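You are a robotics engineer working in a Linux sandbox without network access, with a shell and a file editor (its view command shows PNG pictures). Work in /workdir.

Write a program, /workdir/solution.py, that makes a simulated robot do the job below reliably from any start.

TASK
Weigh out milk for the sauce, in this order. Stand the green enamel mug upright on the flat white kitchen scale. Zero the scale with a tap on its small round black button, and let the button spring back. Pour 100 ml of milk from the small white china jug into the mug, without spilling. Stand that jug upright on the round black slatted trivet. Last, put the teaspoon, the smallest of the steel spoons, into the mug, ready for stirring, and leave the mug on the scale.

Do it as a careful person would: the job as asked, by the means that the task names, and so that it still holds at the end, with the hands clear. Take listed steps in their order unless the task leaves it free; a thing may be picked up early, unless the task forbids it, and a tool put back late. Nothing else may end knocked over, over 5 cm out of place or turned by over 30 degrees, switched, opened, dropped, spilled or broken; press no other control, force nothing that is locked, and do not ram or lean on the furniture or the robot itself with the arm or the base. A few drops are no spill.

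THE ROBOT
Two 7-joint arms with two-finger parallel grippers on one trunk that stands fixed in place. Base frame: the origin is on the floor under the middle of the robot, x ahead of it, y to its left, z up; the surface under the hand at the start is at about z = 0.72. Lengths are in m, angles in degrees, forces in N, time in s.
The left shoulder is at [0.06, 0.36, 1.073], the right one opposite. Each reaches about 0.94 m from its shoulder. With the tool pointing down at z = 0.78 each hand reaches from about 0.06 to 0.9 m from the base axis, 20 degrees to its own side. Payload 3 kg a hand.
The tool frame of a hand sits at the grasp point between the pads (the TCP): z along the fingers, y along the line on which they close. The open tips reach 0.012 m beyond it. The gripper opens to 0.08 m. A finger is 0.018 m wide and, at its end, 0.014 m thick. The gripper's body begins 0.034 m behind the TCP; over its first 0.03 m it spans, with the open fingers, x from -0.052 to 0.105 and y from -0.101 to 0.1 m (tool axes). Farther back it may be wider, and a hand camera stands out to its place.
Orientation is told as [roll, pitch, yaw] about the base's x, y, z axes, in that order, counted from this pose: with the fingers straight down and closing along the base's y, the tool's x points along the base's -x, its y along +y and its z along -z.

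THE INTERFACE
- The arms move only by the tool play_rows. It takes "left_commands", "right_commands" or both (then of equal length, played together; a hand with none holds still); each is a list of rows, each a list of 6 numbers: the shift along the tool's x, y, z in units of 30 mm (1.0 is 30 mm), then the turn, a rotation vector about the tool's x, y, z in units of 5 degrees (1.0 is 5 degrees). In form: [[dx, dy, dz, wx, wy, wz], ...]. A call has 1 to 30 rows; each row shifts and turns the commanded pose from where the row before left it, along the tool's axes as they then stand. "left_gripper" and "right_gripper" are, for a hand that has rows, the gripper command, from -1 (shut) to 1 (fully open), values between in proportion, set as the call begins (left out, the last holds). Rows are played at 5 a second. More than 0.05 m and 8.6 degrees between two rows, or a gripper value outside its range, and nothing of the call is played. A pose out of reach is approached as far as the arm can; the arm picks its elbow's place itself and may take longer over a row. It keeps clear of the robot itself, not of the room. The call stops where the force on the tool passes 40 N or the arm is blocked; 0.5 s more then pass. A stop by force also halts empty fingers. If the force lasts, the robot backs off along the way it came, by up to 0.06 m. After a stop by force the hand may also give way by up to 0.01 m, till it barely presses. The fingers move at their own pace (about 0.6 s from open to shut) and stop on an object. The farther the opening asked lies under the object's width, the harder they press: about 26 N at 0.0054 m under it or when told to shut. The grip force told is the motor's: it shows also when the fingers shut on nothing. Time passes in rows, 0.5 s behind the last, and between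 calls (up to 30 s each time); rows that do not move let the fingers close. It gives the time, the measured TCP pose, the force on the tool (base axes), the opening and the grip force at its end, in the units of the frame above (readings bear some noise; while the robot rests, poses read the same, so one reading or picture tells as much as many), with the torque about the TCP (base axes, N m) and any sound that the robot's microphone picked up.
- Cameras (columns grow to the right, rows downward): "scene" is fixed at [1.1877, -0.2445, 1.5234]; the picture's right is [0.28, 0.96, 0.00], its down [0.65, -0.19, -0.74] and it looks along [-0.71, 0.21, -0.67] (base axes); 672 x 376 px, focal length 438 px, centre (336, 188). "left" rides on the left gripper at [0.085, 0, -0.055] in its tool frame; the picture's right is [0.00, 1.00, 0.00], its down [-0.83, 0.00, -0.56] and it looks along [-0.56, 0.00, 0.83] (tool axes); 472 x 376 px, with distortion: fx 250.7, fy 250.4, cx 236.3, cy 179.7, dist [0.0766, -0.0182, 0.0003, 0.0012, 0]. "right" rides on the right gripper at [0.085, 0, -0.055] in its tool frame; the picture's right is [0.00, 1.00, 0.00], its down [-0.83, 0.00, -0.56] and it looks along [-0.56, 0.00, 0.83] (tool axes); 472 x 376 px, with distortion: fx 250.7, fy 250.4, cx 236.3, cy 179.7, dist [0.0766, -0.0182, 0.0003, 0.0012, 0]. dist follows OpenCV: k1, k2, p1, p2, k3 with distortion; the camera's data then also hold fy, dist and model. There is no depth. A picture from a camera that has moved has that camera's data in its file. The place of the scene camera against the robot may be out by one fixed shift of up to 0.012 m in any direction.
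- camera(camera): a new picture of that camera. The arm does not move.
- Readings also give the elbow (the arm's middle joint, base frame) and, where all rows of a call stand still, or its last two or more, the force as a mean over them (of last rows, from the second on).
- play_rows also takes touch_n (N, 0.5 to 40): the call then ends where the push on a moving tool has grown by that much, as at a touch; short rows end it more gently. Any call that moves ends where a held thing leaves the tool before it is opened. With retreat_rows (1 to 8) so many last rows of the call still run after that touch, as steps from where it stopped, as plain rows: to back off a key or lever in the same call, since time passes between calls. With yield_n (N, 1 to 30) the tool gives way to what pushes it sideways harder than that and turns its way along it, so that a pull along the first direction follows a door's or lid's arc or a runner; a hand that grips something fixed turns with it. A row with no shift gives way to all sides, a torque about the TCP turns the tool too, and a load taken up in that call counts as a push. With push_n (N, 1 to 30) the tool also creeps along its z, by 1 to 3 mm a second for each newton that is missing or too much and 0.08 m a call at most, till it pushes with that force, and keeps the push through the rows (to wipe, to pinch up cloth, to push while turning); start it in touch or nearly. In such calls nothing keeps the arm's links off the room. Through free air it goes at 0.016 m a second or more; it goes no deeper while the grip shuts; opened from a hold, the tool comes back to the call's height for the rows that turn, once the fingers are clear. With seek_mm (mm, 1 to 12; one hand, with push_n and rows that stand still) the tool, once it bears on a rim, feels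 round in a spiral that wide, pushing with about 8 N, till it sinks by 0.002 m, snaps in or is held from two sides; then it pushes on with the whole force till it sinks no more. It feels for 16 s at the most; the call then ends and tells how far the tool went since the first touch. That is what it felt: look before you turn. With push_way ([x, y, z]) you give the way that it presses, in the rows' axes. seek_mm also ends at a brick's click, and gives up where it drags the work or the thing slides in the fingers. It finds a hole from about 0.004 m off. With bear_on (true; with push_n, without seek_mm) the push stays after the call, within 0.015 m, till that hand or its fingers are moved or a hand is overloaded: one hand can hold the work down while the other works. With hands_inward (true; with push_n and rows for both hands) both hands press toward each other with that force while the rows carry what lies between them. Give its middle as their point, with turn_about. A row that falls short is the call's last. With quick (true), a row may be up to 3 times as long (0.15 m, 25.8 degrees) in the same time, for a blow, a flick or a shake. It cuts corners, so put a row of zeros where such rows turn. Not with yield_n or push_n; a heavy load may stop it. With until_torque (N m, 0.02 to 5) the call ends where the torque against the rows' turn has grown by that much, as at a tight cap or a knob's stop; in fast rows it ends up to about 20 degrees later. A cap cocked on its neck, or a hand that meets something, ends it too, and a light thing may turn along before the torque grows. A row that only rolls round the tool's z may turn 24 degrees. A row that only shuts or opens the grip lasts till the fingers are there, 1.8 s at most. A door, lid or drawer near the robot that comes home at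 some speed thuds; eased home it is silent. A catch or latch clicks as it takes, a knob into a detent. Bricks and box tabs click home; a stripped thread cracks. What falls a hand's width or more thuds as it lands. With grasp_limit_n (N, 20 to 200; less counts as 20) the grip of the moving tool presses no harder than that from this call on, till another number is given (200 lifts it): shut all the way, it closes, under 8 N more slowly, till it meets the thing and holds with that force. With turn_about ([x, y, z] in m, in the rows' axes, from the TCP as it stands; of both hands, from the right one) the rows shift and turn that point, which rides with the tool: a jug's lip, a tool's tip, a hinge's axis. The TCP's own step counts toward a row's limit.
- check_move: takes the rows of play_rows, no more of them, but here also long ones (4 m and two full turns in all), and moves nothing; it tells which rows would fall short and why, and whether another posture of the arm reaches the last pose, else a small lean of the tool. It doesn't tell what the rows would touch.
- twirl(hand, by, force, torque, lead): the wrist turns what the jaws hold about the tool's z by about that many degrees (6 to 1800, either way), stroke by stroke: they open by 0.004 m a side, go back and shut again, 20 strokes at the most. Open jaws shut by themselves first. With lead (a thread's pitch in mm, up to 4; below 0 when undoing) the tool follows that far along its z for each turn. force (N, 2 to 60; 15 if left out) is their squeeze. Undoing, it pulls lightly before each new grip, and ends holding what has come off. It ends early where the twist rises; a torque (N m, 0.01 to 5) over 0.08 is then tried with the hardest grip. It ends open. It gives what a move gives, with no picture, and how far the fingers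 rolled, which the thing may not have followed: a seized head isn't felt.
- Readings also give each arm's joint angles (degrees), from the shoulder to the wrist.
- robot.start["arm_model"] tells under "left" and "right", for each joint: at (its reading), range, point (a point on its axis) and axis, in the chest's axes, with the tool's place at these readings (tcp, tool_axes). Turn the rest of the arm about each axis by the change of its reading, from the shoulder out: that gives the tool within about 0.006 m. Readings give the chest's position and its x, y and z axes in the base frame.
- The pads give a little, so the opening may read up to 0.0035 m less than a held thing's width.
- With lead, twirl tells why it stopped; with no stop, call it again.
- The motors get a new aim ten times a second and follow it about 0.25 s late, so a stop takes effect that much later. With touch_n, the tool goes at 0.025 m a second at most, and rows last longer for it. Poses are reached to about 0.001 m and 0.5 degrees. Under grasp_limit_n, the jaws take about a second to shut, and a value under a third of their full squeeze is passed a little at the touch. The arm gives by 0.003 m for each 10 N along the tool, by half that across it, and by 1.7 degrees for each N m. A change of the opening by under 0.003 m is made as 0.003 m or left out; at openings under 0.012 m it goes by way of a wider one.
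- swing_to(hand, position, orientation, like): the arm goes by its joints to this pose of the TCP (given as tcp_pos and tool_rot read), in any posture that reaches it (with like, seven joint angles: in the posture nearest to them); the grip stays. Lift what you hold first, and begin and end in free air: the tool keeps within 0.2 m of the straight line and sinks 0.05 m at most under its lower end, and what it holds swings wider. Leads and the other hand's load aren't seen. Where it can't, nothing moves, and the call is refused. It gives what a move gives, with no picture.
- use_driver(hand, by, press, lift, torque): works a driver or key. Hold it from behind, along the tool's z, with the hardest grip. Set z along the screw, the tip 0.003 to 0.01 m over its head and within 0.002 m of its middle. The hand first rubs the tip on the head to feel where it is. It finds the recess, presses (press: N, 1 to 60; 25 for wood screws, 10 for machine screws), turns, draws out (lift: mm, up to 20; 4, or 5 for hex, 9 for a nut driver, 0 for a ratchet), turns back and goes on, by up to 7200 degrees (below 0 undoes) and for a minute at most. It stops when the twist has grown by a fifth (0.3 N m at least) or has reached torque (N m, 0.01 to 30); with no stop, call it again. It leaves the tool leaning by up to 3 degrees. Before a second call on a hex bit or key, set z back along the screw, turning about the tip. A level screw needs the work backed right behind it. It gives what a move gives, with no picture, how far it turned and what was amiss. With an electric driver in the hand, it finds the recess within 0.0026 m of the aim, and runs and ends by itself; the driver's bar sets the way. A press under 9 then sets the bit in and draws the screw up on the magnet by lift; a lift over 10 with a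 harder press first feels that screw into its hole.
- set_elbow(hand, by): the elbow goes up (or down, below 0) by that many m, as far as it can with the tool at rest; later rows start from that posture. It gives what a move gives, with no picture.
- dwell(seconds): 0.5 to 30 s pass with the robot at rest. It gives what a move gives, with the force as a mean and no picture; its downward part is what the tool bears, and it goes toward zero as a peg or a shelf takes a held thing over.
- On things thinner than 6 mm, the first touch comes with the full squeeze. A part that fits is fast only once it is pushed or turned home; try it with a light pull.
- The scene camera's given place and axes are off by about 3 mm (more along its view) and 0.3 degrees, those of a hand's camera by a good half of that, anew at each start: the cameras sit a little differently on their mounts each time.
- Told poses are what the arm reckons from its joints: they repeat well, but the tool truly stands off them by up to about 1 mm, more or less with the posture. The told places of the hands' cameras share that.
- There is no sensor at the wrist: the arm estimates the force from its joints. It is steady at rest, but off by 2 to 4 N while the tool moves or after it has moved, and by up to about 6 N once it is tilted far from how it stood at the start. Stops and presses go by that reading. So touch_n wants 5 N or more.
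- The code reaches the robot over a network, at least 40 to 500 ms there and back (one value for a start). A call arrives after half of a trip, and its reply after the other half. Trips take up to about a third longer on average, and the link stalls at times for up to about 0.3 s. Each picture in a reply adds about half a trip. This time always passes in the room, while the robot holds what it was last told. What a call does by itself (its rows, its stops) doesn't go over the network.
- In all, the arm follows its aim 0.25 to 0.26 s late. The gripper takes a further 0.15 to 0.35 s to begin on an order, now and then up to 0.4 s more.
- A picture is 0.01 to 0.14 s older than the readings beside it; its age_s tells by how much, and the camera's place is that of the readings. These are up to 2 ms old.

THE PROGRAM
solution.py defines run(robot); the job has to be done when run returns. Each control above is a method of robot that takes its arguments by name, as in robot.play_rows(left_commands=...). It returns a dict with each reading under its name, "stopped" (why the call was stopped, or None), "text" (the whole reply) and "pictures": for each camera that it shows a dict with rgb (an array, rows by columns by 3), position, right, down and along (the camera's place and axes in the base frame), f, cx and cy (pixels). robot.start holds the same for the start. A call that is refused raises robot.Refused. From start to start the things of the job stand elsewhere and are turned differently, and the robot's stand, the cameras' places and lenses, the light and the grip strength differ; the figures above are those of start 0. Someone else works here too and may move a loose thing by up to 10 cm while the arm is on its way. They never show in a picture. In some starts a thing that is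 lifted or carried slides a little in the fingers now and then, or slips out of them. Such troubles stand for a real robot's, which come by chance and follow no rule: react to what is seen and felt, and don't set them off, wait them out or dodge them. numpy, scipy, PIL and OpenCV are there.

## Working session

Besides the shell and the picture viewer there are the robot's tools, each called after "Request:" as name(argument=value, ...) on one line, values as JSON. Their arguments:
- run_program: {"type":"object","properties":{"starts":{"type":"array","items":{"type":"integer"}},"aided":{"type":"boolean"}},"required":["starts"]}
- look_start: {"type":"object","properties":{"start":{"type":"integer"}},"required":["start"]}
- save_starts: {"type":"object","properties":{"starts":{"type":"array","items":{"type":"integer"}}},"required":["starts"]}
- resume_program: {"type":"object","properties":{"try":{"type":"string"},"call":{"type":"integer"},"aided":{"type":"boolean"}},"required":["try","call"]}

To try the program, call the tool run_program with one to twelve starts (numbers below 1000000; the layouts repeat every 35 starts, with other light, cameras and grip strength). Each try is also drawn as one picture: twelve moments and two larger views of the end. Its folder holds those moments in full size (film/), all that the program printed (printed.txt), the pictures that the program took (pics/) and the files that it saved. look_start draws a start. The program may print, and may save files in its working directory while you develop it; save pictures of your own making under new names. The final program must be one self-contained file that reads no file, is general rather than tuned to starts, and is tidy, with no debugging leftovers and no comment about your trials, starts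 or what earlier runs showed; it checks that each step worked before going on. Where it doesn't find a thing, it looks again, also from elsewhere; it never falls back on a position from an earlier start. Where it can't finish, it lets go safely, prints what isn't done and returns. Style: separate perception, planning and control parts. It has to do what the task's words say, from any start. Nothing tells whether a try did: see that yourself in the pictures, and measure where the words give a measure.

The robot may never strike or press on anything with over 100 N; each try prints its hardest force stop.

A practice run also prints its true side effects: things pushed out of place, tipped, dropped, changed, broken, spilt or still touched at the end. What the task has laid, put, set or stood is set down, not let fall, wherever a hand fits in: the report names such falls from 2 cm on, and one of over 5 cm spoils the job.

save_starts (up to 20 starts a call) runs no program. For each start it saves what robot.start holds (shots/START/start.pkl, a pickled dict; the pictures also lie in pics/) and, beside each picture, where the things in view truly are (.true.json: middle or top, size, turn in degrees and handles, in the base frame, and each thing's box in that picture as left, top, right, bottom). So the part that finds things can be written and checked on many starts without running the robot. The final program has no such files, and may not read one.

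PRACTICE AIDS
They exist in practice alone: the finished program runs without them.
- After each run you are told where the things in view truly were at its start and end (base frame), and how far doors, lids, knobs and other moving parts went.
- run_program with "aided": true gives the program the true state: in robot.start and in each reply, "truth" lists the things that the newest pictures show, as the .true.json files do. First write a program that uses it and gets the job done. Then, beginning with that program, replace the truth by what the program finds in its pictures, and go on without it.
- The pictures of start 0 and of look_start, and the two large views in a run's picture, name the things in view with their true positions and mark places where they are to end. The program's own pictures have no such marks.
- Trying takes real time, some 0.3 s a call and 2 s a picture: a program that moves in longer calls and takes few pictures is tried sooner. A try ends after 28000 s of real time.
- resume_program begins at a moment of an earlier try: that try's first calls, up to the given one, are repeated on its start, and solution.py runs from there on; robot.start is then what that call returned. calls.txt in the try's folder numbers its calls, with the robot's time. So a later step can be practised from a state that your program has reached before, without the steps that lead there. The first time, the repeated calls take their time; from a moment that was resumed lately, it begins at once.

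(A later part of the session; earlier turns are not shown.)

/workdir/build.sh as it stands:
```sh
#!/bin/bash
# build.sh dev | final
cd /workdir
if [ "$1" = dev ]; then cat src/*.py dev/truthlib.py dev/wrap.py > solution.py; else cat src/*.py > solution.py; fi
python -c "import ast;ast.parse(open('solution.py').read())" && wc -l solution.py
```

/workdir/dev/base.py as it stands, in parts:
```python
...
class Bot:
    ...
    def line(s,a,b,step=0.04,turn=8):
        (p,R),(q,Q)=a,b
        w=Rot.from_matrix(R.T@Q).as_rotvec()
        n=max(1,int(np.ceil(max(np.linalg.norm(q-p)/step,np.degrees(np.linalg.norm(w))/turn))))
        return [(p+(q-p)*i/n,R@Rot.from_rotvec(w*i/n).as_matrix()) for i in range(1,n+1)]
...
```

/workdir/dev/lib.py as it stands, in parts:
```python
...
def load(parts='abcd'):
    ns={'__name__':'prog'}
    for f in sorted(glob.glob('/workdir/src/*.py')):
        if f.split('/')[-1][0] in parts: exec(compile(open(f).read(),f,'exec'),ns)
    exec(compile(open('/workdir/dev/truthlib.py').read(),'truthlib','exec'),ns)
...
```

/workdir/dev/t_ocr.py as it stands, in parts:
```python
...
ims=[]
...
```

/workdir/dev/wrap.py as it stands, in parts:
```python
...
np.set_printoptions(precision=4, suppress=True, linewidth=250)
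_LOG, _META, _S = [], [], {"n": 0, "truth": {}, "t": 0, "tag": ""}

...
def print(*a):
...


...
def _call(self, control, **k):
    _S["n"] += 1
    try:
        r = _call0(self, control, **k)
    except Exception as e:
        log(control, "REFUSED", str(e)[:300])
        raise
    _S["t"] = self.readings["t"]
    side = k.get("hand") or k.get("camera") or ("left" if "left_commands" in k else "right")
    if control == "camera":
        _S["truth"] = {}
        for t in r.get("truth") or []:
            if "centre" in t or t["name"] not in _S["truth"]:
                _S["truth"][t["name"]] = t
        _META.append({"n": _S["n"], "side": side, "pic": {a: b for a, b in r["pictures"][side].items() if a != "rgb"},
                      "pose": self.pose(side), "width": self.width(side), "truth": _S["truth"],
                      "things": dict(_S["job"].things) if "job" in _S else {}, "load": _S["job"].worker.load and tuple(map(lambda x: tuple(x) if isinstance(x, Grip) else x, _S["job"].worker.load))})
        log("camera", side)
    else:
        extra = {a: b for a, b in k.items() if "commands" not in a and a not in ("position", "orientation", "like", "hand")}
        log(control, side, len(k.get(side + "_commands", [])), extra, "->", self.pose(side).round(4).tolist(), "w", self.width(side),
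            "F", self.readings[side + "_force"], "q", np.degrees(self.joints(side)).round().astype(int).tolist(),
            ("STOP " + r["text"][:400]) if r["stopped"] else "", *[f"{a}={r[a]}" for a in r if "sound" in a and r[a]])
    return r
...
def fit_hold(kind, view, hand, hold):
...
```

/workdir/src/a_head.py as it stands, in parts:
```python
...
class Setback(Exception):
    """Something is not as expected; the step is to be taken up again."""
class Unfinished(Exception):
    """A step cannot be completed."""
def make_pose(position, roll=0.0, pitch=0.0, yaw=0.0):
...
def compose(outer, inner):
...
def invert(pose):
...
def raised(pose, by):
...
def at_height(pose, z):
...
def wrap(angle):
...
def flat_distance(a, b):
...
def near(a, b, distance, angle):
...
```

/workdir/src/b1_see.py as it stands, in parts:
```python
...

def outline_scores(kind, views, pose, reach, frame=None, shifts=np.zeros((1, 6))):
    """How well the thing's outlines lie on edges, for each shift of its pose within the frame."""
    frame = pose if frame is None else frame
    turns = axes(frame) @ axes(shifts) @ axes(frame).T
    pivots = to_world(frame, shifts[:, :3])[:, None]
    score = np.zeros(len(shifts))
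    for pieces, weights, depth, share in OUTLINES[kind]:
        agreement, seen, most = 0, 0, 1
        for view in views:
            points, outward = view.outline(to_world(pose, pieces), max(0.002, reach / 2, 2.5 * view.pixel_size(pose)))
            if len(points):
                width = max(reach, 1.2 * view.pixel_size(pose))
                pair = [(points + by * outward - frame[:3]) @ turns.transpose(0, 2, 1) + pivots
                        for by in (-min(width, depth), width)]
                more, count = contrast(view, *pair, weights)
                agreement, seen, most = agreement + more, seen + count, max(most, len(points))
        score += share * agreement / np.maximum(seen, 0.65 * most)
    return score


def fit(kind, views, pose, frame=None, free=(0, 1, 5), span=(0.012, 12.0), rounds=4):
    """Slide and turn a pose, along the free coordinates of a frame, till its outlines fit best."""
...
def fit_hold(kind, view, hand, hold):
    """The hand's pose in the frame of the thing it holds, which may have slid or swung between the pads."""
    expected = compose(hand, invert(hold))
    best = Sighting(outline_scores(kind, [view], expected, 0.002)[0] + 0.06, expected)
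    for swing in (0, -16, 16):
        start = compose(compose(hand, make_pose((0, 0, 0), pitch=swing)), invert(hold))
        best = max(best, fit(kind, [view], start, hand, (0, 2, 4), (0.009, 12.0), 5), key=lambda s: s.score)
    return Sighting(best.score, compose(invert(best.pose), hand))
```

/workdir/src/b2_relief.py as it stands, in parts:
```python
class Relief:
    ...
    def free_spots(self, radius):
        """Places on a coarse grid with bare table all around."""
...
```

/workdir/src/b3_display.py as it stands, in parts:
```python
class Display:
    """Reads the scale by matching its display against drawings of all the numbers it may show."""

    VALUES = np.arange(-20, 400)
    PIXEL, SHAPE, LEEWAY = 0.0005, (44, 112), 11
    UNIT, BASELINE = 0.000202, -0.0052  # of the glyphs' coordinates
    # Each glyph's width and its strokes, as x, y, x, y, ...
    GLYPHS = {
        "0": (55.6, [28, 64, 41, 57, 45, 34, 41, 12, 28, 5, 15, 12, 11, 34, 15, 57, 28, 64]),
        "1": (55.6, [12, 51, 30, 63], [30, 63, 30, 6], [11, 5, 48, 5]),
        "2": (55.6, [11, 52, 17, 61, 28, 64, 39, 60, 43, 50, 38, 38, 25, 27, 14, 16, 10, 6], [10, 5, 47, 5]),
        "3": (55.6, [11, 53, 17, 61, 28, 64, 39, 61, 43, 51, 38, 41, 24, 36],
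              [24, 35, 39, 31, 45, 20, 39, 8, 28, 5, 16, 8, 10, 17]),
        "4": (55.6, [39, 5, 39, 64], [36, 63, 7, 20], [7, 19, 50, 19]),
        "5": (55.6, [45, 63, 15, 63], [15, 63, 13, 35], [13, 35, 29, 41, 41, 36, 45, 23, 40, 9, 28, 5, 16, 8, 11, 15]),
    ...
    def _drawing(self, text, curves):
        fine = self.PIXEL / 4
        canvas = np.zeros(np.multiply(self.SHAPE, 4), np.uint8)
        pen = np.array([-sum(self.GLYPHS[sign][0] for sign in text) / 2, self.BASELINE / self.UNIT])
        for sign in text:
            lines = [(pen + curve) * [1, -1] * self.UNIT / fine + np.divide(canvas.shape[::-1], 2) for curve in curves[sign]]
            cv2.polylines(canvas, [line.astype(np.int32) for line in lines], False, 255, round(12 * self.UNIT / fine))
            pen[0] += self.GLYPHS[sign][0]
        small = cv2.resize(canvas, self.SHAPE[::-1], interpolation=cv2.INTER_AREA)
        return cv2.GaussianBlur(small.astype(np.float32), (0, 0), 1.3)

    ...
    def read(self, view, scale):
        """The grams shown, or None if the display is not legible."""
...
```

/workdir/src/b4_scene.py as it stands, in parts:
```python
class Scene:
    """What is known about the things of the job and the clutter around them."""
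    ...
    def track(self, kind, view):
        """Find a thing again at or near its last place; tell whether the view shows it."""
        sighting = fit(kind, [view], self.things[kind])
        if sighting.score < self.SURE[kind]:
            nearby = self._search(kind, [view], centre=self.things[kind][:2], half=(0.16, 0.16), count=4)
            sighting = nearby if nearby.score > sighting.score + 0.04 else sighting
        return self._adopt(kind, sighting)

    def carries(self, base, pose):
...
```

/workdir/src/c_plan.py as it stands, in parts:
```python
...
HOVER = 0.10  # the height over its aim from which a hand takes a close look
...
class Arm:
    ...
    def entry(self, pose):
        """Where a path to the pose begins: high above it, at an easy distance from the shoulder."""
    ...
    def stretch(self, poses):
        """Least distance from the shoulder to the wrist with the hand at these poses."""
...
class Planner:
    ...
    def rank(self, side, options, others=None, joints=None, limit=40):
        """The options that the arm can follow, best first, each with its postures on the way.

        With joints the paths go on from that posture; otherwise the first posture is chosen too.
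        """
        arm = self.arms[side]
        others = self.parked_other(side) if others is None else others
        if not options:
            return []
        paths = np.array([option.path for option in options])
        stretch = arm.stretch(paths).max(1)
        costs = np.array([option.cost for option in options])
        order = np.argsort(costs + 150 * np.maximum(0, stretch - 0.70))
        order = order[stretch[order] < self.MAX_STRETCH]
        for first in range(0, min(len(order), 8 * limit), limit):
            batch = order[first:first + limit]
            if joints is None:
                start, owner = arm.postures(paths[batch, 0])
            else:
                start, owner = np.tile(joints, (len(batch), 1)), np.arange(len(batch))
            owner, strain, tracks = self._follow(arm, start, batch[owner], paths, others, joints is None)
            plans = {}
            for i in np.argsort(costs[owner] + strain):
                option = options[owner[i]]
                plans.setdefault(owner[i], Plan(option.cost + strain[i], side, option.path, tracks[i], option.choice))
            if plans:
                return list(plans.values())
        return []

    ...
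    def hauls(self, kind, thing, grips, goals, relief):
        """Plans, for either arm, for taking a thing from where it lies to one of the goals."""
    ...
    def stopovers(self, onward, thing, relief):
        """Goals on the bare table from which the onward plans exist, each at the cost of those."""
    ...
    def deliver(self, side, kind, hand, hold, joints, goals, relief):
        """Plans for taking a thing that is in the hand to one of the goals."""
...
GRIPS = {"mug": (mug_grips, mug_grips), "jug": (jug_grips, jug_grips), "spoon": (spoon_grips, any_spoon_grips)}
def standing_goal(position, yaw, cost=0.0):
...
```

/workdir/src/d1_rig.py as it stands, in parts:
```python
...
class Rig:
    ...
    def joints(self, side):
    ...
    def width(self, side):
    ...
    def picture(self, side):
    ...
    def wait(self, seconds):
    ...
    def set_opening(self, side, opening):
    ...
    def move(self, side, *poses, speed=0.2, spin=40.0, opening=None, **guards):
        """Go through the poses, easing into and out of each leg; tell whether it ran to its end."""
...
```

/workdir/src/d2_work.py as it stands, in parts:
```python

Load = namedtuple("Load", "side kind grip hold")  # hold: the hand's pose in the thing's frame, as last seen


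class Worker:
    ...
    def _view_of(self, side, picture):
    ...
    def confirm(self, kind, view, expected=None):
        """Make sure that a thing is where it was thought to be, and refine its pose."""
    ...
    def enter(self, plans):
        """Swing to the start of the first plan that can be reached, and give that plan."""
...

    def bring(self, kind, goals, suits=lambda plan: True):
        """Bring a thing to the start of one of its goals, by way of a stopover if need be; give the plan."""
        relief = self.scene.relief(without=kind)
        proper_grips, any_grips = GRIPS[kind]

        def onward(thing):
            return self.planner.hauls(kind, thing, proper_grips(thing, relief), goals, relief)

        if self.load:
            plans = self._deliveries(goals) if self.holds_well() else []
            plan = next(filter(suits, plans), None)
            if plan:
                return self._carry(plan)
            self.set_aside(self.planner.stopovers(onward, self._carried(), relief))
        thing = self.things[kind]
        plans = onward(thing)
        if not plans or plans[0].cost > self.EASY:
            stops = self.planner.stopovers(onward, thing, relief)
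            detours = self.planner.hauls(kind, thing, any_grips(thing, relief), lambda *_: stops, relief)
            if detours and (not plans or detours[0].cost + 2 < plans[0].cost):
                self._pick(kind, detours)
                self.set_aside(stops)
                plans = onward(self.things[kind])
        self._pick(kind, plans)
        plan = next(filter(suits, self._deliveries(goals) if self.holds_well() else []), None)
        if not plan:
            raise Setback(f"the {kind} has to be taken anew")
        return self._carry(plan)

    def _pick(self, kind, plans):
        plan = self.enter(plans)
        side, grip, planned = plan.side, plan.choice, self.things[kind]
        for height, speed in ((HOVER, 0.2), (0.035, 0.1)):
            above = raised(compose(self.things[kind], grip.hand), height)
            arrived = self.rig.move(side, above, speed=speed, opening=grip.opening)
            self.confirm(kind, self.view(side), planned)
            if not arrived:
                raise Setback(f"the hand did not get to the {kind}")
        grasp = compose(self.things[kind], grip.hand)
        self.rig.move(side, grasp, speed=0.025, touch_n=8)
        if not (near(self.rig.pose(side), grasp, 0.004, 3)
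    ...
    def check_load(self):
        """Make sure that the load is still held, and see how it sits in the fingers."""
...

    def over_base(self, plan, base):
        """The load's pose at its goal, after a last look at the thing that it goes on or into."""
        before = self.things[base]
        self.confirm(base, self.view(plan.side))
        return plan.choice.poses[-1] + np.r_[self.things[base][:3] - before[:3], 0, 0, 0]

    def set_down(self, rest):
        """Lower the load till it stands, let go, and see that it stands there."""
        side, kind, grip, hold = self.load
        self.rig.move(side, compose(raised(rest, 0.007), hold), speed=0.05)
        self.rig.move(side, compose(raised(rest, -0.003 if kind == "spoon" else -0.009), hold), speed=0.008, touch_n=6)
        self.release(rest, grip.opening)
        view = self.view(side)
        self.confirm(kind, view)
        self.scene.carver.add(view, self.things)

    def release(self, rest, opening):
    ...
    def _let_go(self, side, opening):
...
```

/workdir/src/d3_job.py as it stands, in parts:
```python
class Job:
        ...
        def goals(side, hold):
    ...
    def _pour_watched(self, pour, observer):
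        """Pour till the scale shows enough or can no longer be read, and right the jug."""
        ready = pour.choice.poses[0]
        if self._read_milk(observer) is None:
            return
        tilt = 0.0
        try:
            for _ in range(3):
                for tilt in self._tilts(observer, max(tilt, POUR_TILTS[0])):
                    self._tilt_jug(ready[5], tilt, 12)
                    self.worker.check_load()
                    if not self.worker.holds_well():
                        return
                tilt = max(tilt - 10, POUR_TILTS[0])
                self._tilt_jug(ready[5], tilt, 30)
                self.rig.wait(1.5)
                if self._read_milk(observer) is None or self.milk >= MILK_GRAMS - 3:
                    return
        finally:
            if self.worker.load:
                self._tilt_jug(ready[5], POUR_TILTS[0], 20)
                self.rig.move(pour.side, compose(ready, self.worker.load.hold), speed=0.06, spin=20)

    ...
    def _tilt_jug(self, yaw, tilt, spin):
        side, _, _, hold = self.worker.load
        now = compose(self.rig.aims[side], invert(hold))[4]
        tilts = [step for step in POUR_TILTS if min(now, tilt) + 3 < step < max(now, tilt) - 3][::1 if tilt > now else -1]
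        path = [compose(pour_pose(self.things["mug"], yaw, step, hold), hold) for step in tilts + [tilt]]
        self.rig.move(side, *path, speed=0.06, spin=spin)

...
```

Request:
resume_program(try="008_start13", call=57)

```text
start 13: the program ran to its end; ended at 128 s after 0 calls; force stops 0; side effects: something was spilt; picture: runs/009_start13/film.png
truly, at the start (base frame, m): enamel mug middle [0.424, 0.351, 0.76], turned -174.0 degrees; kitchen scale pan top [0.643, 0.145, 0.738], turned -90.0 degrees; kitchen scale tare button middle [0.539, 0.09, 0.739], slid to -0.0 (shut 0.0, open 0.002); milk jug middle [0.56, -0.231, 0.77], turned 179.0 degrees; trivet top [0.375, -0.261, 0.738], turned 168.0 degrees; teaspoon middle [0.396, 0.122, 0.727], turned 130.0 degrees; groundnut bowl middle [0.575, -0.05, 0.754], turned 180.0 degrees; mortar middle [0.725, -0.075, 0.765], turned 180.0 degrees; salt dish middle [0.685, -0.22, 0.743], turned 180.0 degrees; trivet middle [0.375, -0.261, 0.729], turned 168.0 degrees; bowl of boiled managu middle [0.655, -0.4, 0.76], turned 180.0 degrees; ladle middle [0.66, 0.4, 0.764], turned 180.0 degrees; kitchen scale middle [0.625, 0.145, 0.729], turned -90.0 degrees; pestle middle [0.775, 0.13, 0.739], turned -85.0 degrees
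truly, at the end (base frame, m): enamel mug middle [0.628, 0.156, 0.778], turned 124.0 degrees; kitchen scale pan top [0.643, 0.145, 0.738], turned -90.0 degrees; kitchen scale tare button middle [0.539, 0.09, 0.739], slid to -0.0 (shut 0.0, open 0.002); milk jug middle [0.563, -0.235, 0.77], turned 179.0 degrees; trivet top [0.375, -0.261, 0.738], turned 168.0 degrees; teaspoon middle [0.396, 0.122, 0.727], turned 130.0 degrees; salt dish middle [0.685, -0.22, 0.743], turned 180.0 degrees; groundnut bowl middle [0.575, -0.05, 0.754], turned 180.0 degrees; bowl of boiled managu middle [0.655, -0.4, 0.76], turned 180.0 degrees; mortar middle [0.725, -0.075, 0.765], turned 180.0 degrees; trivet middle [0.375, -0.261, 0.729], turned 168.0 degrees; lid middle [0.835, -0.465, 0.823], turned -100.0 degrees; groundnut paste jar middle [0.835, -0.465, 0.775], turned -100.0 degrees; kitchen scale middle [0.625, 0.145, 0.729], turned -90.0 degrees; pestle middle [0.775, 0.13, 0.739], turned -85.0 degrees; ladle middle [0.66, 0.4, 0.764], turned 180.0 degrees
truly, parts that move: kitchen scale tare button slides from 0 (shut) to 2 (open) mm: -0 at the start, -0 to -0 on the way, -0 at the end; dial turns from 0 (shut) to 355 (open) degrees: 0 at the start, 0 to 0 on the way, 0 at the end; front left ring knob turns from 0 (shut) to 160 (open) degrees: 0 at the start, 0 to 0 on the way, 0 at the end
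{'stopped': 'stopped in row 6 (right hand): the held thing left the tool; the commanded pose is now the measured one', 't': 127.4, 'left_tcp_pos': [0.3602, 0.45, 1.1301], 'left_tool_rot': [-20.0, 14.1, -0.1], 'left_force': [-1.1, 0.8, -0.6], 'left_moment': [-0.05, -0.14, -0.02], 'left_gripper_width': 0.0801, 'left_grasp_force': 0.1, 'left_joint angles': [-7.3, -31.9, -14.7, 138.4, 6.8, 92.1, -17.0], 'left_elbow': [-0.0411, 0.368, 1.383], 'right_tcp_pos': [0.576, -0.2308, 0.896], 'right_tool_rot': [0.2, -0.4, -1.5], 'right_force': [-1.0, -0.6, -1.4], 'right_moment': [0.11, -0.26, -0.19], 'right_gripper_width': 0.0498, 'right_grasp_force': 0.1, 'right_joint angles': [-18.1, 14.8, 31.7, 131.0, -12.8, 36.5, 24.6], 'right_elbow': [0.2148, -0.3651, 1.361], "right joints allow a turn about the tool's z of": [100.0, -260.0], 'chest position': [0.0001, 0.0002, 1.073], 'chest axes': [[1.0, 0.0, 0.0001], [0.0, 1.0, -0.0001], [-0.0001, 0.0001, 1.0]], 'stopped in row 6 (right hand)': 'the held thing left the tool; the commanded pose is now the measured one'}
411, 0.368, 1.383]
right_tcp_pos: [0.576, -0.2308, 0.896]
right_tool_rot: [0.2, -0.4, -1.5]
right_force: [-1.0, -0.6, -1.4]
right_moment: [0.11, -0.26, -0.19]
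right_gripper_width: 0.0498
right_grasp_force: 0.1
right_joint angles: [-18.1, 14.8, 31.7, 131.0, -12.8, 36.5, 24.6]
right_elbow: [0.2148, -0.3651, 1.361]
right joints allow a turn about the tool's z of: [100.0, -260.0]
chest position: [0.0001, 0.0002, 1.073]
chest axes: [[1.0, 0.0, 0.0001], [0.0, 1.0, -0.0001], [-0.0001, 0.0001, 1.0]]
stopped in row 6 (right hand): the held thing left the tool; the commanded pose is now the measured one
```

View /workdir/view/a.png

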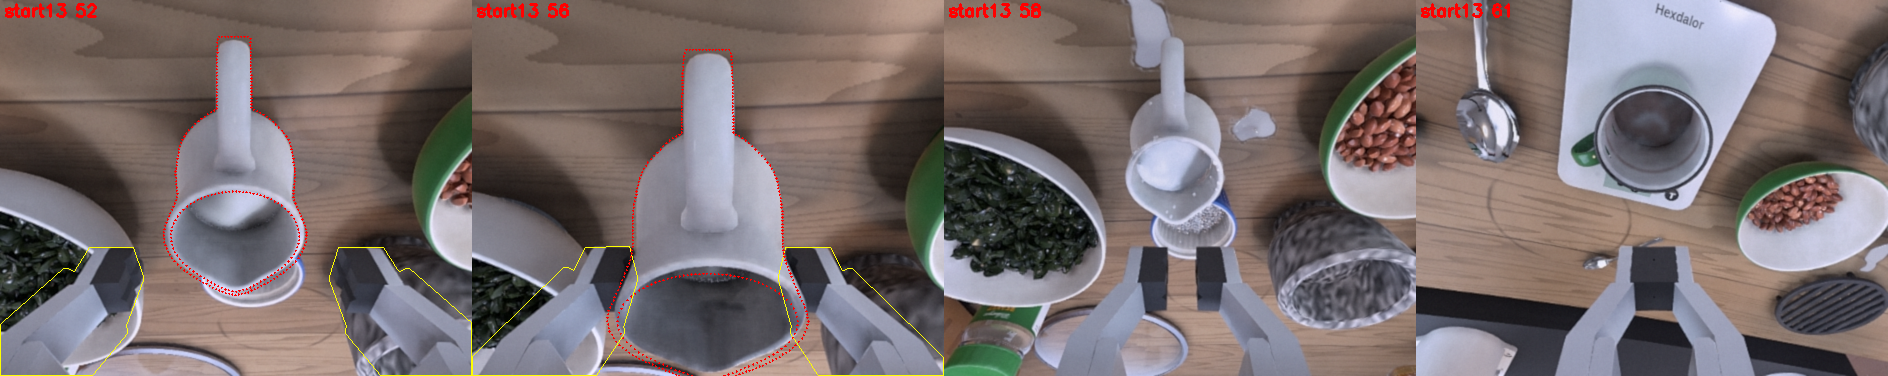

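```bash
cd /workdir && cat > solution.py <<'E'
def run(robot):
    r = robot.start
    def show(r): print(r["t"], r["right_tcp_pos"], r["right_gripper_width"], r["right_grasp_force"], r["right_force"], r["stopped"])
    show(r)
    for i in range(12):
        r = robot.play_rows(right_commands=[[0, 0, -0.1, 0, 0, 0]] * 3)
        show(r)
        if r["stopped"]:
            break
    robot.camera(camera="right")
E
```

```text
(no output)
```

Request:
resume_program(try="008_start13", call=56)

```text
start 13: the program ran to its end; ended at 128 s after 3 calls; force stops 0; side effects: none; picture: runs/010_start13/film.png
truly, at the start (base frame, m): enamel mug middle [0.424, 0.351, 0.76], turned -174.0 degrees; kitchen scale pan top [0.643, 0.145, 0.738], turned -90.0 degrees; kitchen scale tare button middle [0.539, 0.09, 0.739], slid to -0.0 (shut 0.0, open 0.002); milk jug middle [0.56, -0.231, 0.77], turned 179.0 degrees; trivet top [0.375, -0.261, 0.738], turned 168.0 degrees; teaspoon middle [0.396, 0.122, 0.727], turned 130.0 degrees; groundnut bowl middle [0.575, -0.05, 0.754], turned 180.0 degrees; mortar middle [0.725, -0.075, 0.765], turned 180.0 degrees; salt dish middle [0.685, -0.22, 0.743], turned 180.0 degrees; trivet middle [0.375, -0.261, 0.729], turned 168.0 degrees; bowl of boiled managu middle [0.655, -0.4, 0.76], turned 180.0 degrees; ladle middle [0.66, 0.4, 0.764], turned 180.0 degrees; kitchen scale middle [0.625, 0.145, 0.729], turned -90.0 degrees; pestle middle [0.775, 0.13, 0.739], turned -85.0 degrees
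truly, at the end (base frame, m): enamel mug middle [0.628, 0.156, 0.778], turned 124.0 degrees; kitchen scale pan top [0.643, 0.145, 0.738], turned -90.0 degrees; kitchen scale tare button middle [0.539, 0.09, 0.739], slid to -0.0 (shut 0.0, open 0.002); milk jug middle [0.565, -0.227, 0.77], turned 178.0 degrees; trivet top [0.375, -0.261, 0.738], turned 168.0 degrees; teaspoon middle [0.396, 0.122, 0.727], turned 130.0 degrees; salt dish middle [0.685, -0.22, 0.743], turned 180.0 degrees; groundnut bowl middle [0.575, -0.05, 0.754], turned 180.0 degrees; bowl of boiled managu middle [0.655, -0.4, 0.76], turned 180.0 degrees; mortar middle [0.725, -0.075, 0.765], turned 180.0 degrees; trivet middle [0.375, -0.261, 0.729], turned 168.0 degrees; lid middle [0.835, -0.465, 0.823], turned -100.0 degrees; groundnut paste jar middle [0.835, -0.465, 0.775], turned -100.0 degrees; kitchen scale middle [0.625, 0.145, 0.729], turned -90.0 degrees; pestle middle [0.775, 0.13, 0.739], turned -85.0 degrees; ladle middle [0.66, 0.4, 0.764], turned 180.0 degrees
truly, parts that move: kitchen scale tare button slides from 0 (shut) to 2 (open) mm: -0 at the start, -0 to -0 on the way, -0 at the end; dial turns from 0 (shut) to 355 (open) degrees: 0 at the start, 0 to 0 on the way, 0 at the end; front left ring knob turns from 0 (shut) to 160 (open) degrees: 0 at the start, 0 to 0 on the way, 0 at the end
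124.5 [0.5767, -0.2304, 0.8211] 0.061 45.0 [0.2, -0.8, -5.8] None
125.9 [0.5763, -0.23, 0.8296] 0.061 44.6 [-1.1, -0.2, -5.5] None
127.6 [0.5765, -0.2303, 0.8392] 0.0224 0.0 [-0.7, 0.2, -0.9] stopped in row 3 (right hand): the held thing left the tool; the commanded pose is now the measured one
```

```bash
cd /workdir && grep -n -E "HOLD|PRINT|SEE|READ|PLAN|STOP|short" runs/008_start0/log.txt | cut -c1-200 | head -70; grep -n -E "HOLD|PRINT|SEE|READ|PLAN|STOP|short" runs/008_start24/log.txt | cut -c1-200 | head -16
```

```text
11:[ 10   15.6]   SEE scale 0.8 [ 0.7763  0.0951  0.72    0.     -0.     -0.4893] notruth
12:[ 10   15.6]   SEE trivet 0.76 [ 0.5636 -0.3562  0.72    0.     -0.      0.    ] err [-2.4 -1.2  0. ] [0. 0. 0.] tilt 0
13:[ 10   15.6]   SEE mug 0.56 [   0.5005    0.2704    0.72      0.       -0.     -173.4377] err [-1.4 -0.6  0. ] [ 0.   0.  -0.4] tilt 0
14:[ 10   15.6]   SEE jug 0.76 [ 0.4528  0.0583  0.72    0.     -0.     41.1125] err [0.4 1.1 0. ] [0.  0.  1.1] tilt 0
15:[ 10   15.6]   SEE spoon 0.75 [   0.4861    0.3879    0.72      0.       -0.     -140.3611] err [ 0.1 -1.1  0. ] [0.  0.  0.6] tilt 0
17:[ 11   33.8]   PLAN left 0.5 of 28 [  0.02    0.034   0.064   0.      0.    150.   ] [-10. -14.  27. 144.   8.  49. -13.]
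20:[ 13   35.5]   SEE mug 0.72 [   0.5004    0.2695    0.72      0.       -0.     -173.6478] err [-1.4 -1.4  0. ] [ 0.   0.  -0.6] tilt 0
23:[ 15   37.5]   SEE mug 0.6 [   0.4988    0.2682    0.72      0.       -0.     -174.2782] err [-3.1 -2.7  0. ] [ 0.   0.  -1.3] tilt 0
28:[ 19   43.6]   HOLD mug 0.47 [  0.0216   0.0326   0.0688   0.       0.96   150.    ] err [ 2.9 -0.8 -3.7] [ 0.3  0.8 -3.3] tilt 0
31:[ 21   50.3]   HOLD mug 0.49 [  0.0216   0.0326   0.0688   0.       0.96   150.    ] err [ 0.5 -2.  -3.7] [-0.  -0.  -3.7] tilt 1
33:[ 22   50.3]   SEE scale 0.88 [ 0.7764  0.0934  0.72    0.     -0.     -0.2064] err [ 1.4 -1.6  0. ] [ 0.   0.  -0.2] tilt 0
35:[ 24   55.3] play_rows left 13 {'touch_n': 6} -> [0.7469, 0.0962, 0.8027, 0.3, 0.8, -90.6] w 0.0046 F [1.4, 0.2, 1.2] q [2, 57, 27, 76, -30, 54, -55] STOP t: 55.3
48:[ 24   55.3]   move short [-0.0005  0.0002  0.0049  0.3    -0.16   -0.1107]
52:[ 27   60.1]   SEE mug 0.6 [  0.7834   0.0956   0.738    0.      -0.     123.2736] err [-1.3 -0.   0. ] [0.  0.  0.3] tilt 0
55:[ 29   64.9]   PLAN left 0.7 of 11  [-14.  44.  53.  80. -32.  85.  17.]
58:[ 31   66.5]   SEE scale 0.75 [ 0.7767  0.0948  0.72    0.     -0.     -0.1769] err [ 1.7 -0.2  0. ] [ 0.   0.  -0.2] tilt 0
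59:[ 31   66.5]   READ None
62:[ 33   70.6]   PLAN left 0.9 of 8  [ -7.  53.  45.  60. -16.  94.  52.]
65:[ 35   72.2]   SEE scale 0.77 [ 0.7756  0.0942  0.72    0.     -0.     -0.2818] err [ 0.6 -0.8  0. ] [ 0.   0.  -0.3] tilt 0
66:[ 35   72.2]   READ 140
67:[ 35   72.2] PRINT Done: stand the mug on the scale
71:[ 38   81.6]   PLAN right 2.1 of 79  [ 29.  45.  15.  63. -33.  81. -15.]
74:[ 40   83.4]   SEE scale 0.92 [ 0.7763  0.0948  0.72    0.     -0.      0.182 ] err [ 1.3 -0.2  0. ] [0.  0.  0.2] tilt 0
81:[ 46  100.5]   PLAN left 0.7 of 11  [-14.  44.  53.  80. -32.  85.  17.]
84:[ 48  102.1]   SEE scale 0.75 [ 0.7766  0.0946  0.72    0.     -0.     -0.2151] err [ 1.6 -0.4  0. ] [ 0.   0.  -0.2] tilt 0
85:[ 48  102.1]   READ None
88:[ 50  106.1]   PLAN left 0.9 of 8  [ -8.  53.  45.  61. -16.  94.  52.]
91:[ 52  107.8]   SEE scale 0.78 [ 0.7759  0.0943  0.72    0.     -0.     -0.3179] err [ 0.9 -0.7  0. ] [ 0.   0.  -0.3] tilt 0
92:[ 52  107.8]   READ 0
93:[ 52  107.8] PRINT Done: zero the scale
96:[ 54  113.6]   PLAN left 4.9 of 6 [0.    0.    0.086 0.    0.    0.   ] [  7.  -4.  30. 134.   3.  50.  77.]
99:[ 56  115.2]   SEE jug 0.86 [ 0.4537  0.0576  0.72    0.     -0.     40.4598] err [1.3 0.4 0. ] [0.  0.  0.5] tilt 0
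102:[ 58  117.3]   SEE jug 0.77 [ 0.4537  0.0574  0.72    0.     -0.     40.5116] err [1.3 0.2 0. ] [0.  0.  0.5] tilt 0
107:[ 62  123.3]   HOLD jug 0.77 [-0.0012  0.      0.0891  0.     -0.7585 -0.    ] err [ 1.7  1.8 -2.6] [0.2 0.6 0.3] tilt 0
111:[ 65  135.0]   HOLD jug 0.63 [-0.0012 -0.      0.0891  0.     -0.7585 -0.    ] err [-1.3 -0.2 -3. ] [ 0.   0.9 -0.1] tilt 1
113:[ 66  139.1]   PLAN right 5.6 of 25  [ -9.  -3.  35. 140.  99.  26.  24.]
116:[ 68  142.1]   READ 0
119:[ 70  145.3]   HOLD jug 0.68 [-0.0012  0.      0.0891  0.     -0.7585 -0.    ] err [-1.1  0.1 -3.5] [-0.1  1.  -0.4] tilt 21
121:[ 71  145.3]   READ 0
124:[ 73  147.1]   HOLD jug 0.64 [-0.0012  0.      0.0891 -0.     -0.7585 -0.    ] err [-1.1 -0.9 -3.2] [-0.1  0.9 -0.4] tilt 24
126:[ 74  147.1]   READ 0
129:[ 76  148.9]   HOLD jug 0.64 [-0.0012  0.      0.0891 -0.     -0.7585 -0.    ] err [-0.9 -0.5 -3.5] [-0.2  0.1  0.4] tilt 28
131:[ 77  148.9]   READ 0
134:[ 79  150.7]   HOLD jug 0.49 [ -0.0003   0.       0.0827  -0.     -10.2392  -0.    ] err [ 8.  -0.2 10.7] [-0.2 10.2  0.3] tilt 30
139:[ 83  161.9] PRINT Trying again: the jug has slid in the fingers.
140:[ 83  161.9] PRINT Stopped: there is no place for the jug. Not done: pour 100 ml of milk; stand the jug on the trivet; put the teaspoon into the mug.
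141:[ 84  170.2] play_rows left 23 {'touch_n': 8} -> [0.7851, 0.0934, 0.8852, -0.1, -10.0, -176.4] w 0.061 F [0.8, -1.1, 0.9] q [17, 71, 7, 30, -3, 88, -156] STOP t: 170.2
153:[ 84  170.2]   move short [ 0.0016 -0.0023  0.1652 -0.1     0.2392 -0.3132]
156:[ 86  173.3]   move short [-0.0076  0.0015 -0.0882 -0.1    -0.2     0.    ]
158:[ 87  174.5]   move short [ 0.0271 -0.01   -0.0701  0.1     0.2     0.    ]
11:[ 10   17.8]   SEE scale 0.79 [ 0.6264  0.1958  0.72    0.     -0.      0.1476] notruth
12:[ 10   17.8]   SEE trivet 0.68 [ 0.4098 -0.2708  0.72    0.     -0.      0.    ] err [-1.2  0.2  0. ] [0. 0. 0.] tilt 0
13:[ 10   17.8]   SEE mug 0.64 [   0.2681    0.114     0.72      0.       -0.     -113.6361] err [ 0.8 -1.7  0. ] [ 0.   0.  -0.6] tilt 0
14:[ 10   17.8]   SEE jug 0.79 [  0.3538  -0.0387   0.72     0.      -0.     123.8417] err [ 0.6 -0.2  0. ] [ 0.   0.  -0.2] tilt 0
15:[ 10   17.8]   SEE spoon 0.7 [ 0.4644  0.2098  0.72    0.     -0.     70.8325] err [ 0.4 -1.2  0. ] [0.  0.  0.8] tilt 0
17:[ 11   41.4]   PLAN right 1.1 of 39 [ -0.034   0.019   0.064   0.      0.    240.   ] [-13.  33.  84. 121. -38.  61. -36.]
20:[ 13   43.0]   SEE mug 0.56 [   0.2685    0.1136    0.72      0.       -0.     -114.5837] err [ 1.3 -2.1  0. ] [ 0.   0.  -1.6] tilt 0
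23:[ 15   45.1]   SEE mug 0.5 [   0.2705    0.1145    0.72      0.       -0.     -115.0287] err [ 3.3 -1.2  0. ] [ 0.  0. -2.] tilt 0
28:[ 19   51.6]   HOLD mug 0.44 [  -0.0333    0.0204    0.0713    0.       -1.931  -120.    ] err [ 0.  -2.8 -6.4] [ 2.1 -0.9 -6.5] tilt 0
32:[ 22   60.7]   HOLD mug 0.43 [  -0.0333    0.0204    0.0713    0.       -1.931  -120.    ] err [-0.6  1.7 -4. ] [ 0.  -0.  -8.3] tilt 2
34:[ 23   60.7]   SEE scale 0.29 [ 0.6373  0.1943  0.72    0.     -0.      0.1728] err [12.3 -0.7  0. ] [0.  0.  0.2] tilt 0
35:[ 23   60.7] PRINT Trying again: the scale is not in view.
38:[ 25   67.5]   HOLD mug 0.5 [  -0.0333    0.0204    0.0713    0.       -1.931  -120.    ] err [-0.9  1.7 -3.5] [-0.   0.1 -8.4] tilt 2
40:[ 27   72.9] play_rows right 13 {'touch_n': 6} -> [0.3805, 0.1606, 0.785, 0.3, -1.7, -0.3] w 0.0029 F [-0.3, -0.1, 1.3] q [28, 42, 31, 111, -38, 36, 84] STOP t: 72.9
53:[ 27   72.9]   move short [ 0.0017 -0.0004  0.0027  0.3     0.231   0.    ]
57:[ 30   77.7]   SEE mug 0.77 [  0.3813   0.1971   0.72     0.      -0.     125.6382] err [-2.3 -0.1  0. ] [ 0.   0.  -1.4] tilt 0
```

```bash
cd /workdir && python - <<'E'
s=open('src/b3_display.py').read()
s=s.replace('''    UNIT, BASELINE = 0.000202, -0.0052  # of the glyphs' coordinates
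''','''    UNIT, BASELINE = 0.000217, -26  # of the glyphs' coordinates
    TEXT_WIDTH = 0.0515  # longer texts are shrunk to this
''')
s=s.replace('''        pen = np.array([-sum(self.GLYPHS[sign][0] for sign in text) / 2, self.BASELINE / self.UNIT])
        for sign in text:
            lines = [(pen + curve) * [1, -1] * self.UNIT / fine + np.divide(canvas.shape[::-1], 2) for curve in curves[sign]]
            cv2.polylines(canvas, [line.astype(np.int32) for line in lines], False, 255, round(12 * self.UNIT / fine))
''','''        width = sum(self.GLYPHS[sign][0] for sign in text)
        zoom = min(self.UNIT, self.TEXT_WIDTH / width) / fine
        pen = np.array([-width / 2, self.BASELINE])
        for sign in text:
            lines = [(pen + curve) * [zoom, -zoom] + np.divide(canvas.shape[::-1], 2) for curve in curves[sign]]
            cv2.polylines(canvas, [line.astype(np.int32) for line in lines], False, 255, round(12 * zoom))
''').replace('''        fine = self.PIXEL / 4
''','').replace("/ width) / fine","/ width) * 4 / self.PIXEL")
open('src/b3_display.py','w').write(s)
E
cd dev && python t_ocr.py 008_start9:32,45,86,89,93,100,105,110,331,335 008_start0:31,35,48,52,68,71 008_start13:102,32,45
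```

```text
008_start9 32 [140 149 146] [0.951 0.922 0.921]
008_start9 45 [0 6 8] [0.962 0.918 0.916]
008_start9 86 [0 9 6] [0.971 0.925 0.925]
008_start9 89 [ 10 -10  19] [0.958 0.923 0.922]
008_start9 93 [ 13 -13  18] [0.954 0.921 0.913]
008_start9 100 [ 13 -13  18] [0.967 0.933 0.926]
008_start9 105 [ 13 -13  18] [0.958 0.928 0.919]
008_start9 110 [ 13 -13  18] [0.969 0.94  0.929]
008_start9 331 [ 20 -20  29] [0.965 0.942 0.931]
008_start9 335 [32 82 33] [0.966 0.924 0.911]
008_start0 31 [140 146 148] [0.764 0.746 0.742]
008_start0 35 [140 149 146] [0.955 0.925 0.925]
008_start0 48 [0 8 6] [0.879 0.835 0.833]
008_start0 52 [0 6 9] [0.959 0.917 0.917]
008_start0 68 [0 8 6] [0.974 0.932 0.931]
008_start0 71 [0 8 6] [0.975 0.932 0.932]
008_start13 102 [18 16 13] [0.963 0.944 0.939]
008_start13 32 [140 149 146] [0.953 0.923 0.921]
008_start13 45 [0 6 9] [0.966 0.918 0.916]
```

View /workdir/view/a.png

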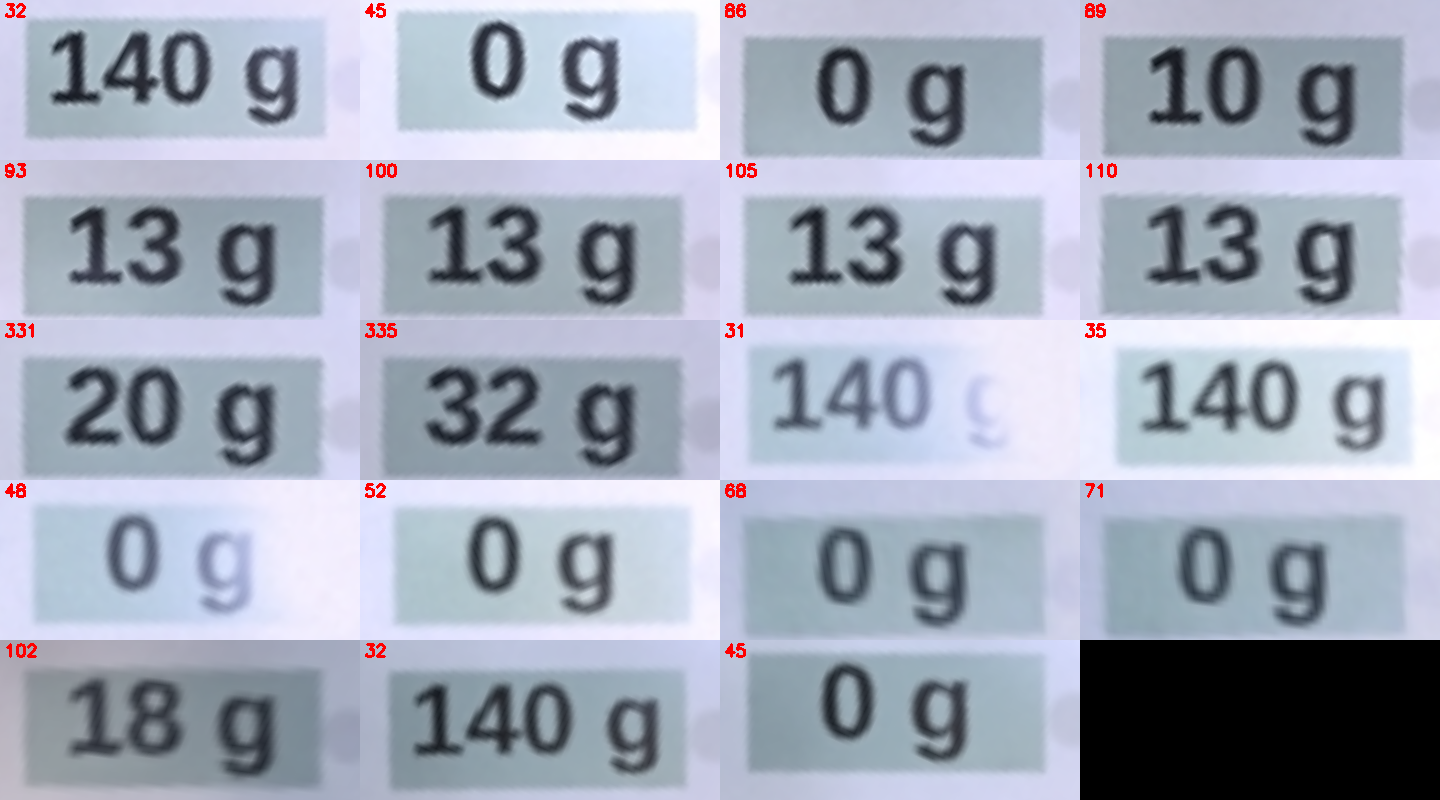

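```bash
cd /workdir && python - <<'E'
def sub(f, *pairs):
    s=open(f).read()
    for a,b in pairs:
        assert s.count(a)==1,(f,a,s.count(a))
        s=s.replace(a,b)
    open(f,'w').write(s)
sub('src/b1_see.py',
('''def outline_scores(kind, views, pose, reach, frame=None, shifts=np.zeros((1, 6))):
    """How well the thing's outlines lie on edges, for each shift of its pose within the frame."""
''','''def outline_scores(kind, views, pose, reach, frame=None, shifts=np.zeros((1, 6)), least=0.65):
    """How well the thing's outlines lie on edges, for each shift of its pose within the frame.

    An outline is marked down if less than the least share of it is in view.
    """
'''),
('np.maximum(seen, 0.65 * most)','np.maximum(seen, least * most)'),
('[0] + 0.06, expected)','[0] + 0.15, expected)'))
sub('src/b4_scene.py',
('''        sighting = fit(kind, [view], self.things[kind])
        if sighting.score < self.SURE[kind]:
''','''        sighting = fit(kind, [view], self.things[kind])
        glimpse = outline_scores(kind, [view], self.things[kind], 0.004, least=0.15)[0]
        if sighting.score < self.LIKELY[kind] < glimpse:
            return True
        if sighting.score < self.SURE[kind]:
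'''))
sub('src/c_plan.py',
('stretch = arm.stretch(paths).max(1)','stretch = arm.stretch(paths[:, 1:]).max(1)'))
s=open('src/d2_work.py').read()
a=s.index('    def bring('); b=s.index('    def over_base(')
s=s[:a]+'''    def bring(self, kind, goals, suits=lambda plan: True):
        """Bring a thing to the start of one of its goals, by way of a stopover if need be; give the plan."""
        relief = self.scene.relief(without=kind)
        proper_grips, any_grips = GRIPS[kind]

        def onward(thing):
            return self.planner.hauls(kind, thing, proper_grips(thing, relief), goals, relief)

        def fitting(plan):
            return self.holds_well() and suits(plan)

        if self.load:
            plan = self._carry(goals, fitting)
            if plan:
                return plan
            self.set_aside(self.planner.stopovers(onward, self._carried(), relief))
        thing = self.things[kind]
        plans = onward(thing)
        if not plans or plans[0].cost > self.EASY:
            stops = self.planner.stopovers(onward, thing, relief)
            detours = self.planner.hauls(kind, thing, any_grips(thing, relief), lambda *_: stops, relief)
            if detours and (not plans or detours[0].cost + 2 < plans[0].cost):
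                self._pick(kind, detours)
                self.set_aside(stops)
                plans = onward(self.things[kind])
        self._pick(kind, plans)
        plan = self._carry(goals, fitting)
        if not plan:
            raise Setback(f"the {kind} has to be taken anew")
        return plan

    def _pick(self, kind, plans):
        plan = self.enter(plans)
        side, grip, planned = plan.side, plan.choice, self.things[kind]
        for height, speed in ((HOVER, 0.2), (0.035, 0.1)):
            above = raised(compose(self.things[kind], grip.hand), height)
            arrived = self.rig.move(side, above, speed=speed, opening=grip.opening)
            self.confirm(kind, self.view(side), planned)
            if not arrived:
                raise Setback(f"the hand did not get to the {kind}")
        grasp = compose(self.things[kind], grip.hand)
        self.rig.move(side, grasp, speed=0.025, touch_n=8)
        if not (near(self.rig.pose(side), grasp, 0.004, 3)
                and grip.widths[0] <= self.rig.set_opening(side, 0) <= grip.widths[1]):
            self._let_go(side, grip.opening)
            raise Setback(f"the fingers missed the {kind}")
        self.load = Load(side, kind, grip, grip.hand)
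        self.move_load(raised(grasp, 0.014))

    def _carried(self):
        return compose(self.rig.pose(self.load.side), invert(self.load.hold))

    def move_load(self, *poses, speed=GENTLE, spin=35):
        """Move the hand with its load, make sure that the load came along, and see how it sits now."""
        side, kind, grip, hold = self.load
        arrived = self.rig.move(side, *poses, speed=speed, spin=spin)
        if not arrived:
            self.rig.wait(1.0)
        view = self._view_of(side, self.rig.picture(side))
        self.things[kind] = self._carried()
        if self.rig.width(side) < 0.6 * grip.widths[0]:
            self.release(at_height(make_pose(self.things[kind][:3], yaw=self.things[kind][5]), TABLE), grip.opening)
            if not self.scene.track(kind, self.view(side)):
                self.scene.missing.append(kind)
            raise Setback(f"the {kind} slipped out")
        sighting = fit_hold(kind, view, self.rig.pose(side), hold)
        if sighting.score > Scene.LIKELY[kind]:
            self.load = self.load._replace(hold=sighting.pose)
        if not arrived:
            raise Setback(f"the {kind} did not get through")

    def holds_well(self):
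        return near(self.load.hold, self.load.grip.hand, 0.009, 7 if self.load.kind == "jug" else 20)

    def _carry(self, goals, suits=lambda plan: True):
        """Carry the load to the start of a goal, planning anew whenever it slides; give the plan, if any."""
        for _ in range(6):
            side, kind, _, hold = self.load
            plans = self.planner.deliver(side, kind, self.rig.aims[side], hold, self.rig.joints(side),
                                         goals(side, hold), self.scene.relief(without=kind))
            plan = next(filter(suits, plans), None)
            if not plan:
                break
            for pose in plan.path[1:len(plan.path) - len(plan.choice.poses) + 1]:
                level = flat_distance(pose, self.rig.aims[side]) > 0.05
                self.move_load(pose, speed=2 * GENTLE if level else GENTLE)
                if not near(self.load.hold, hold, 0.002, 2):
                    break
            else:
                return plan
        return None

    def set_aside(self, stops=()):
        """Stand the load on the bare table: at one of the stops, or else at any free spot."""
        side, kind, _, _ = self.load
        here = self._carried()
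        spots = sorted(self.scene.relief(without=kind).free_spots(0.07), key=lambda spot: flat_distance(spot, here))
        anywhere = [standing_goal(spot, here[5] + turn, 10 * flat_distance(spot, here))
                    for spot, turn in product(spots[:20], (0, -45, 45))]
        plan = self._carry(lambda *_: stops) or self._carry(lambda *_: anywhere)
        if not plan:
            self.move_load(self.planner.arms[side].entry(self.rig.aims[side]))
            plan = self._carry(lambda *_: anywhere)
        if not plan:
            raise Unfinished(f"there is no place for the {kind}")
        self.set_down(plan.choice.poses[-1])

'''+s[b:]
s=s.replace('''as last seen
''','''as last seen
GENTLE = 0.04  # m/s at which things are lifted and lowered
''')
s=s.replace('''        self.rig.move(side, compose(raised(rest, 0.007), hold), speed=0.05)
        self.rig.move(side, compose(raised(rest, -0.003 if kind == "spoon" else -0.009), hold), speed=0.008, touch_n=6)
''','''        self.rig.move(side, compose(raised(rest, 0.012), hold), speed=0.025, touch_n=8)
        self.rig.move(side, compose(raised(rest, -0.003 if kind == "spoon" else -0.009), hold), speed=0.008, touch_n=6)
''')
open('src/d2_work.py','w').write(s)
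sub('src/d3_job.py',
('''                    self._tilt_jug(ready[5], tilt, 12)
                    self.worker.check_load()
''','''                    self._tilt_jug(ready[5], tilt, 12)
'''),
('self.rig.move(pour.side, compose(ready, self.worker.load.hold), speed=0.06, spin=20)','self.worker.move_load(compose(ready, self.worker.load.hold), spin=20)'),
('self.rig.move(side, *path, speed=0.06, spin=spin)','self.worker.move_load(*path, speed=0.06, spin=spin)'))
sub('dev/wrap.py',
('''    _S["n"] += 1
''','''    _S["n"] += 1
    if _S["n"] == MAXCALLS:
        raise Unfinished("DEV call cap")
'''),
('_LOG, _META, _S =','MAXCALLS = 380\nJob.ATTEMPTS = 4\n_LOG, _META, _S ='),
('("STOP " + r["text"][:400])','("STOP " + str(r["stopped"])[:150])'),
('''"w", self.width(side),''','''"w", self.width(side), "g", self.readings[side + "_grasp_force"],'''))
E
./build.sh dev
```

```text
1791 solution.py
```

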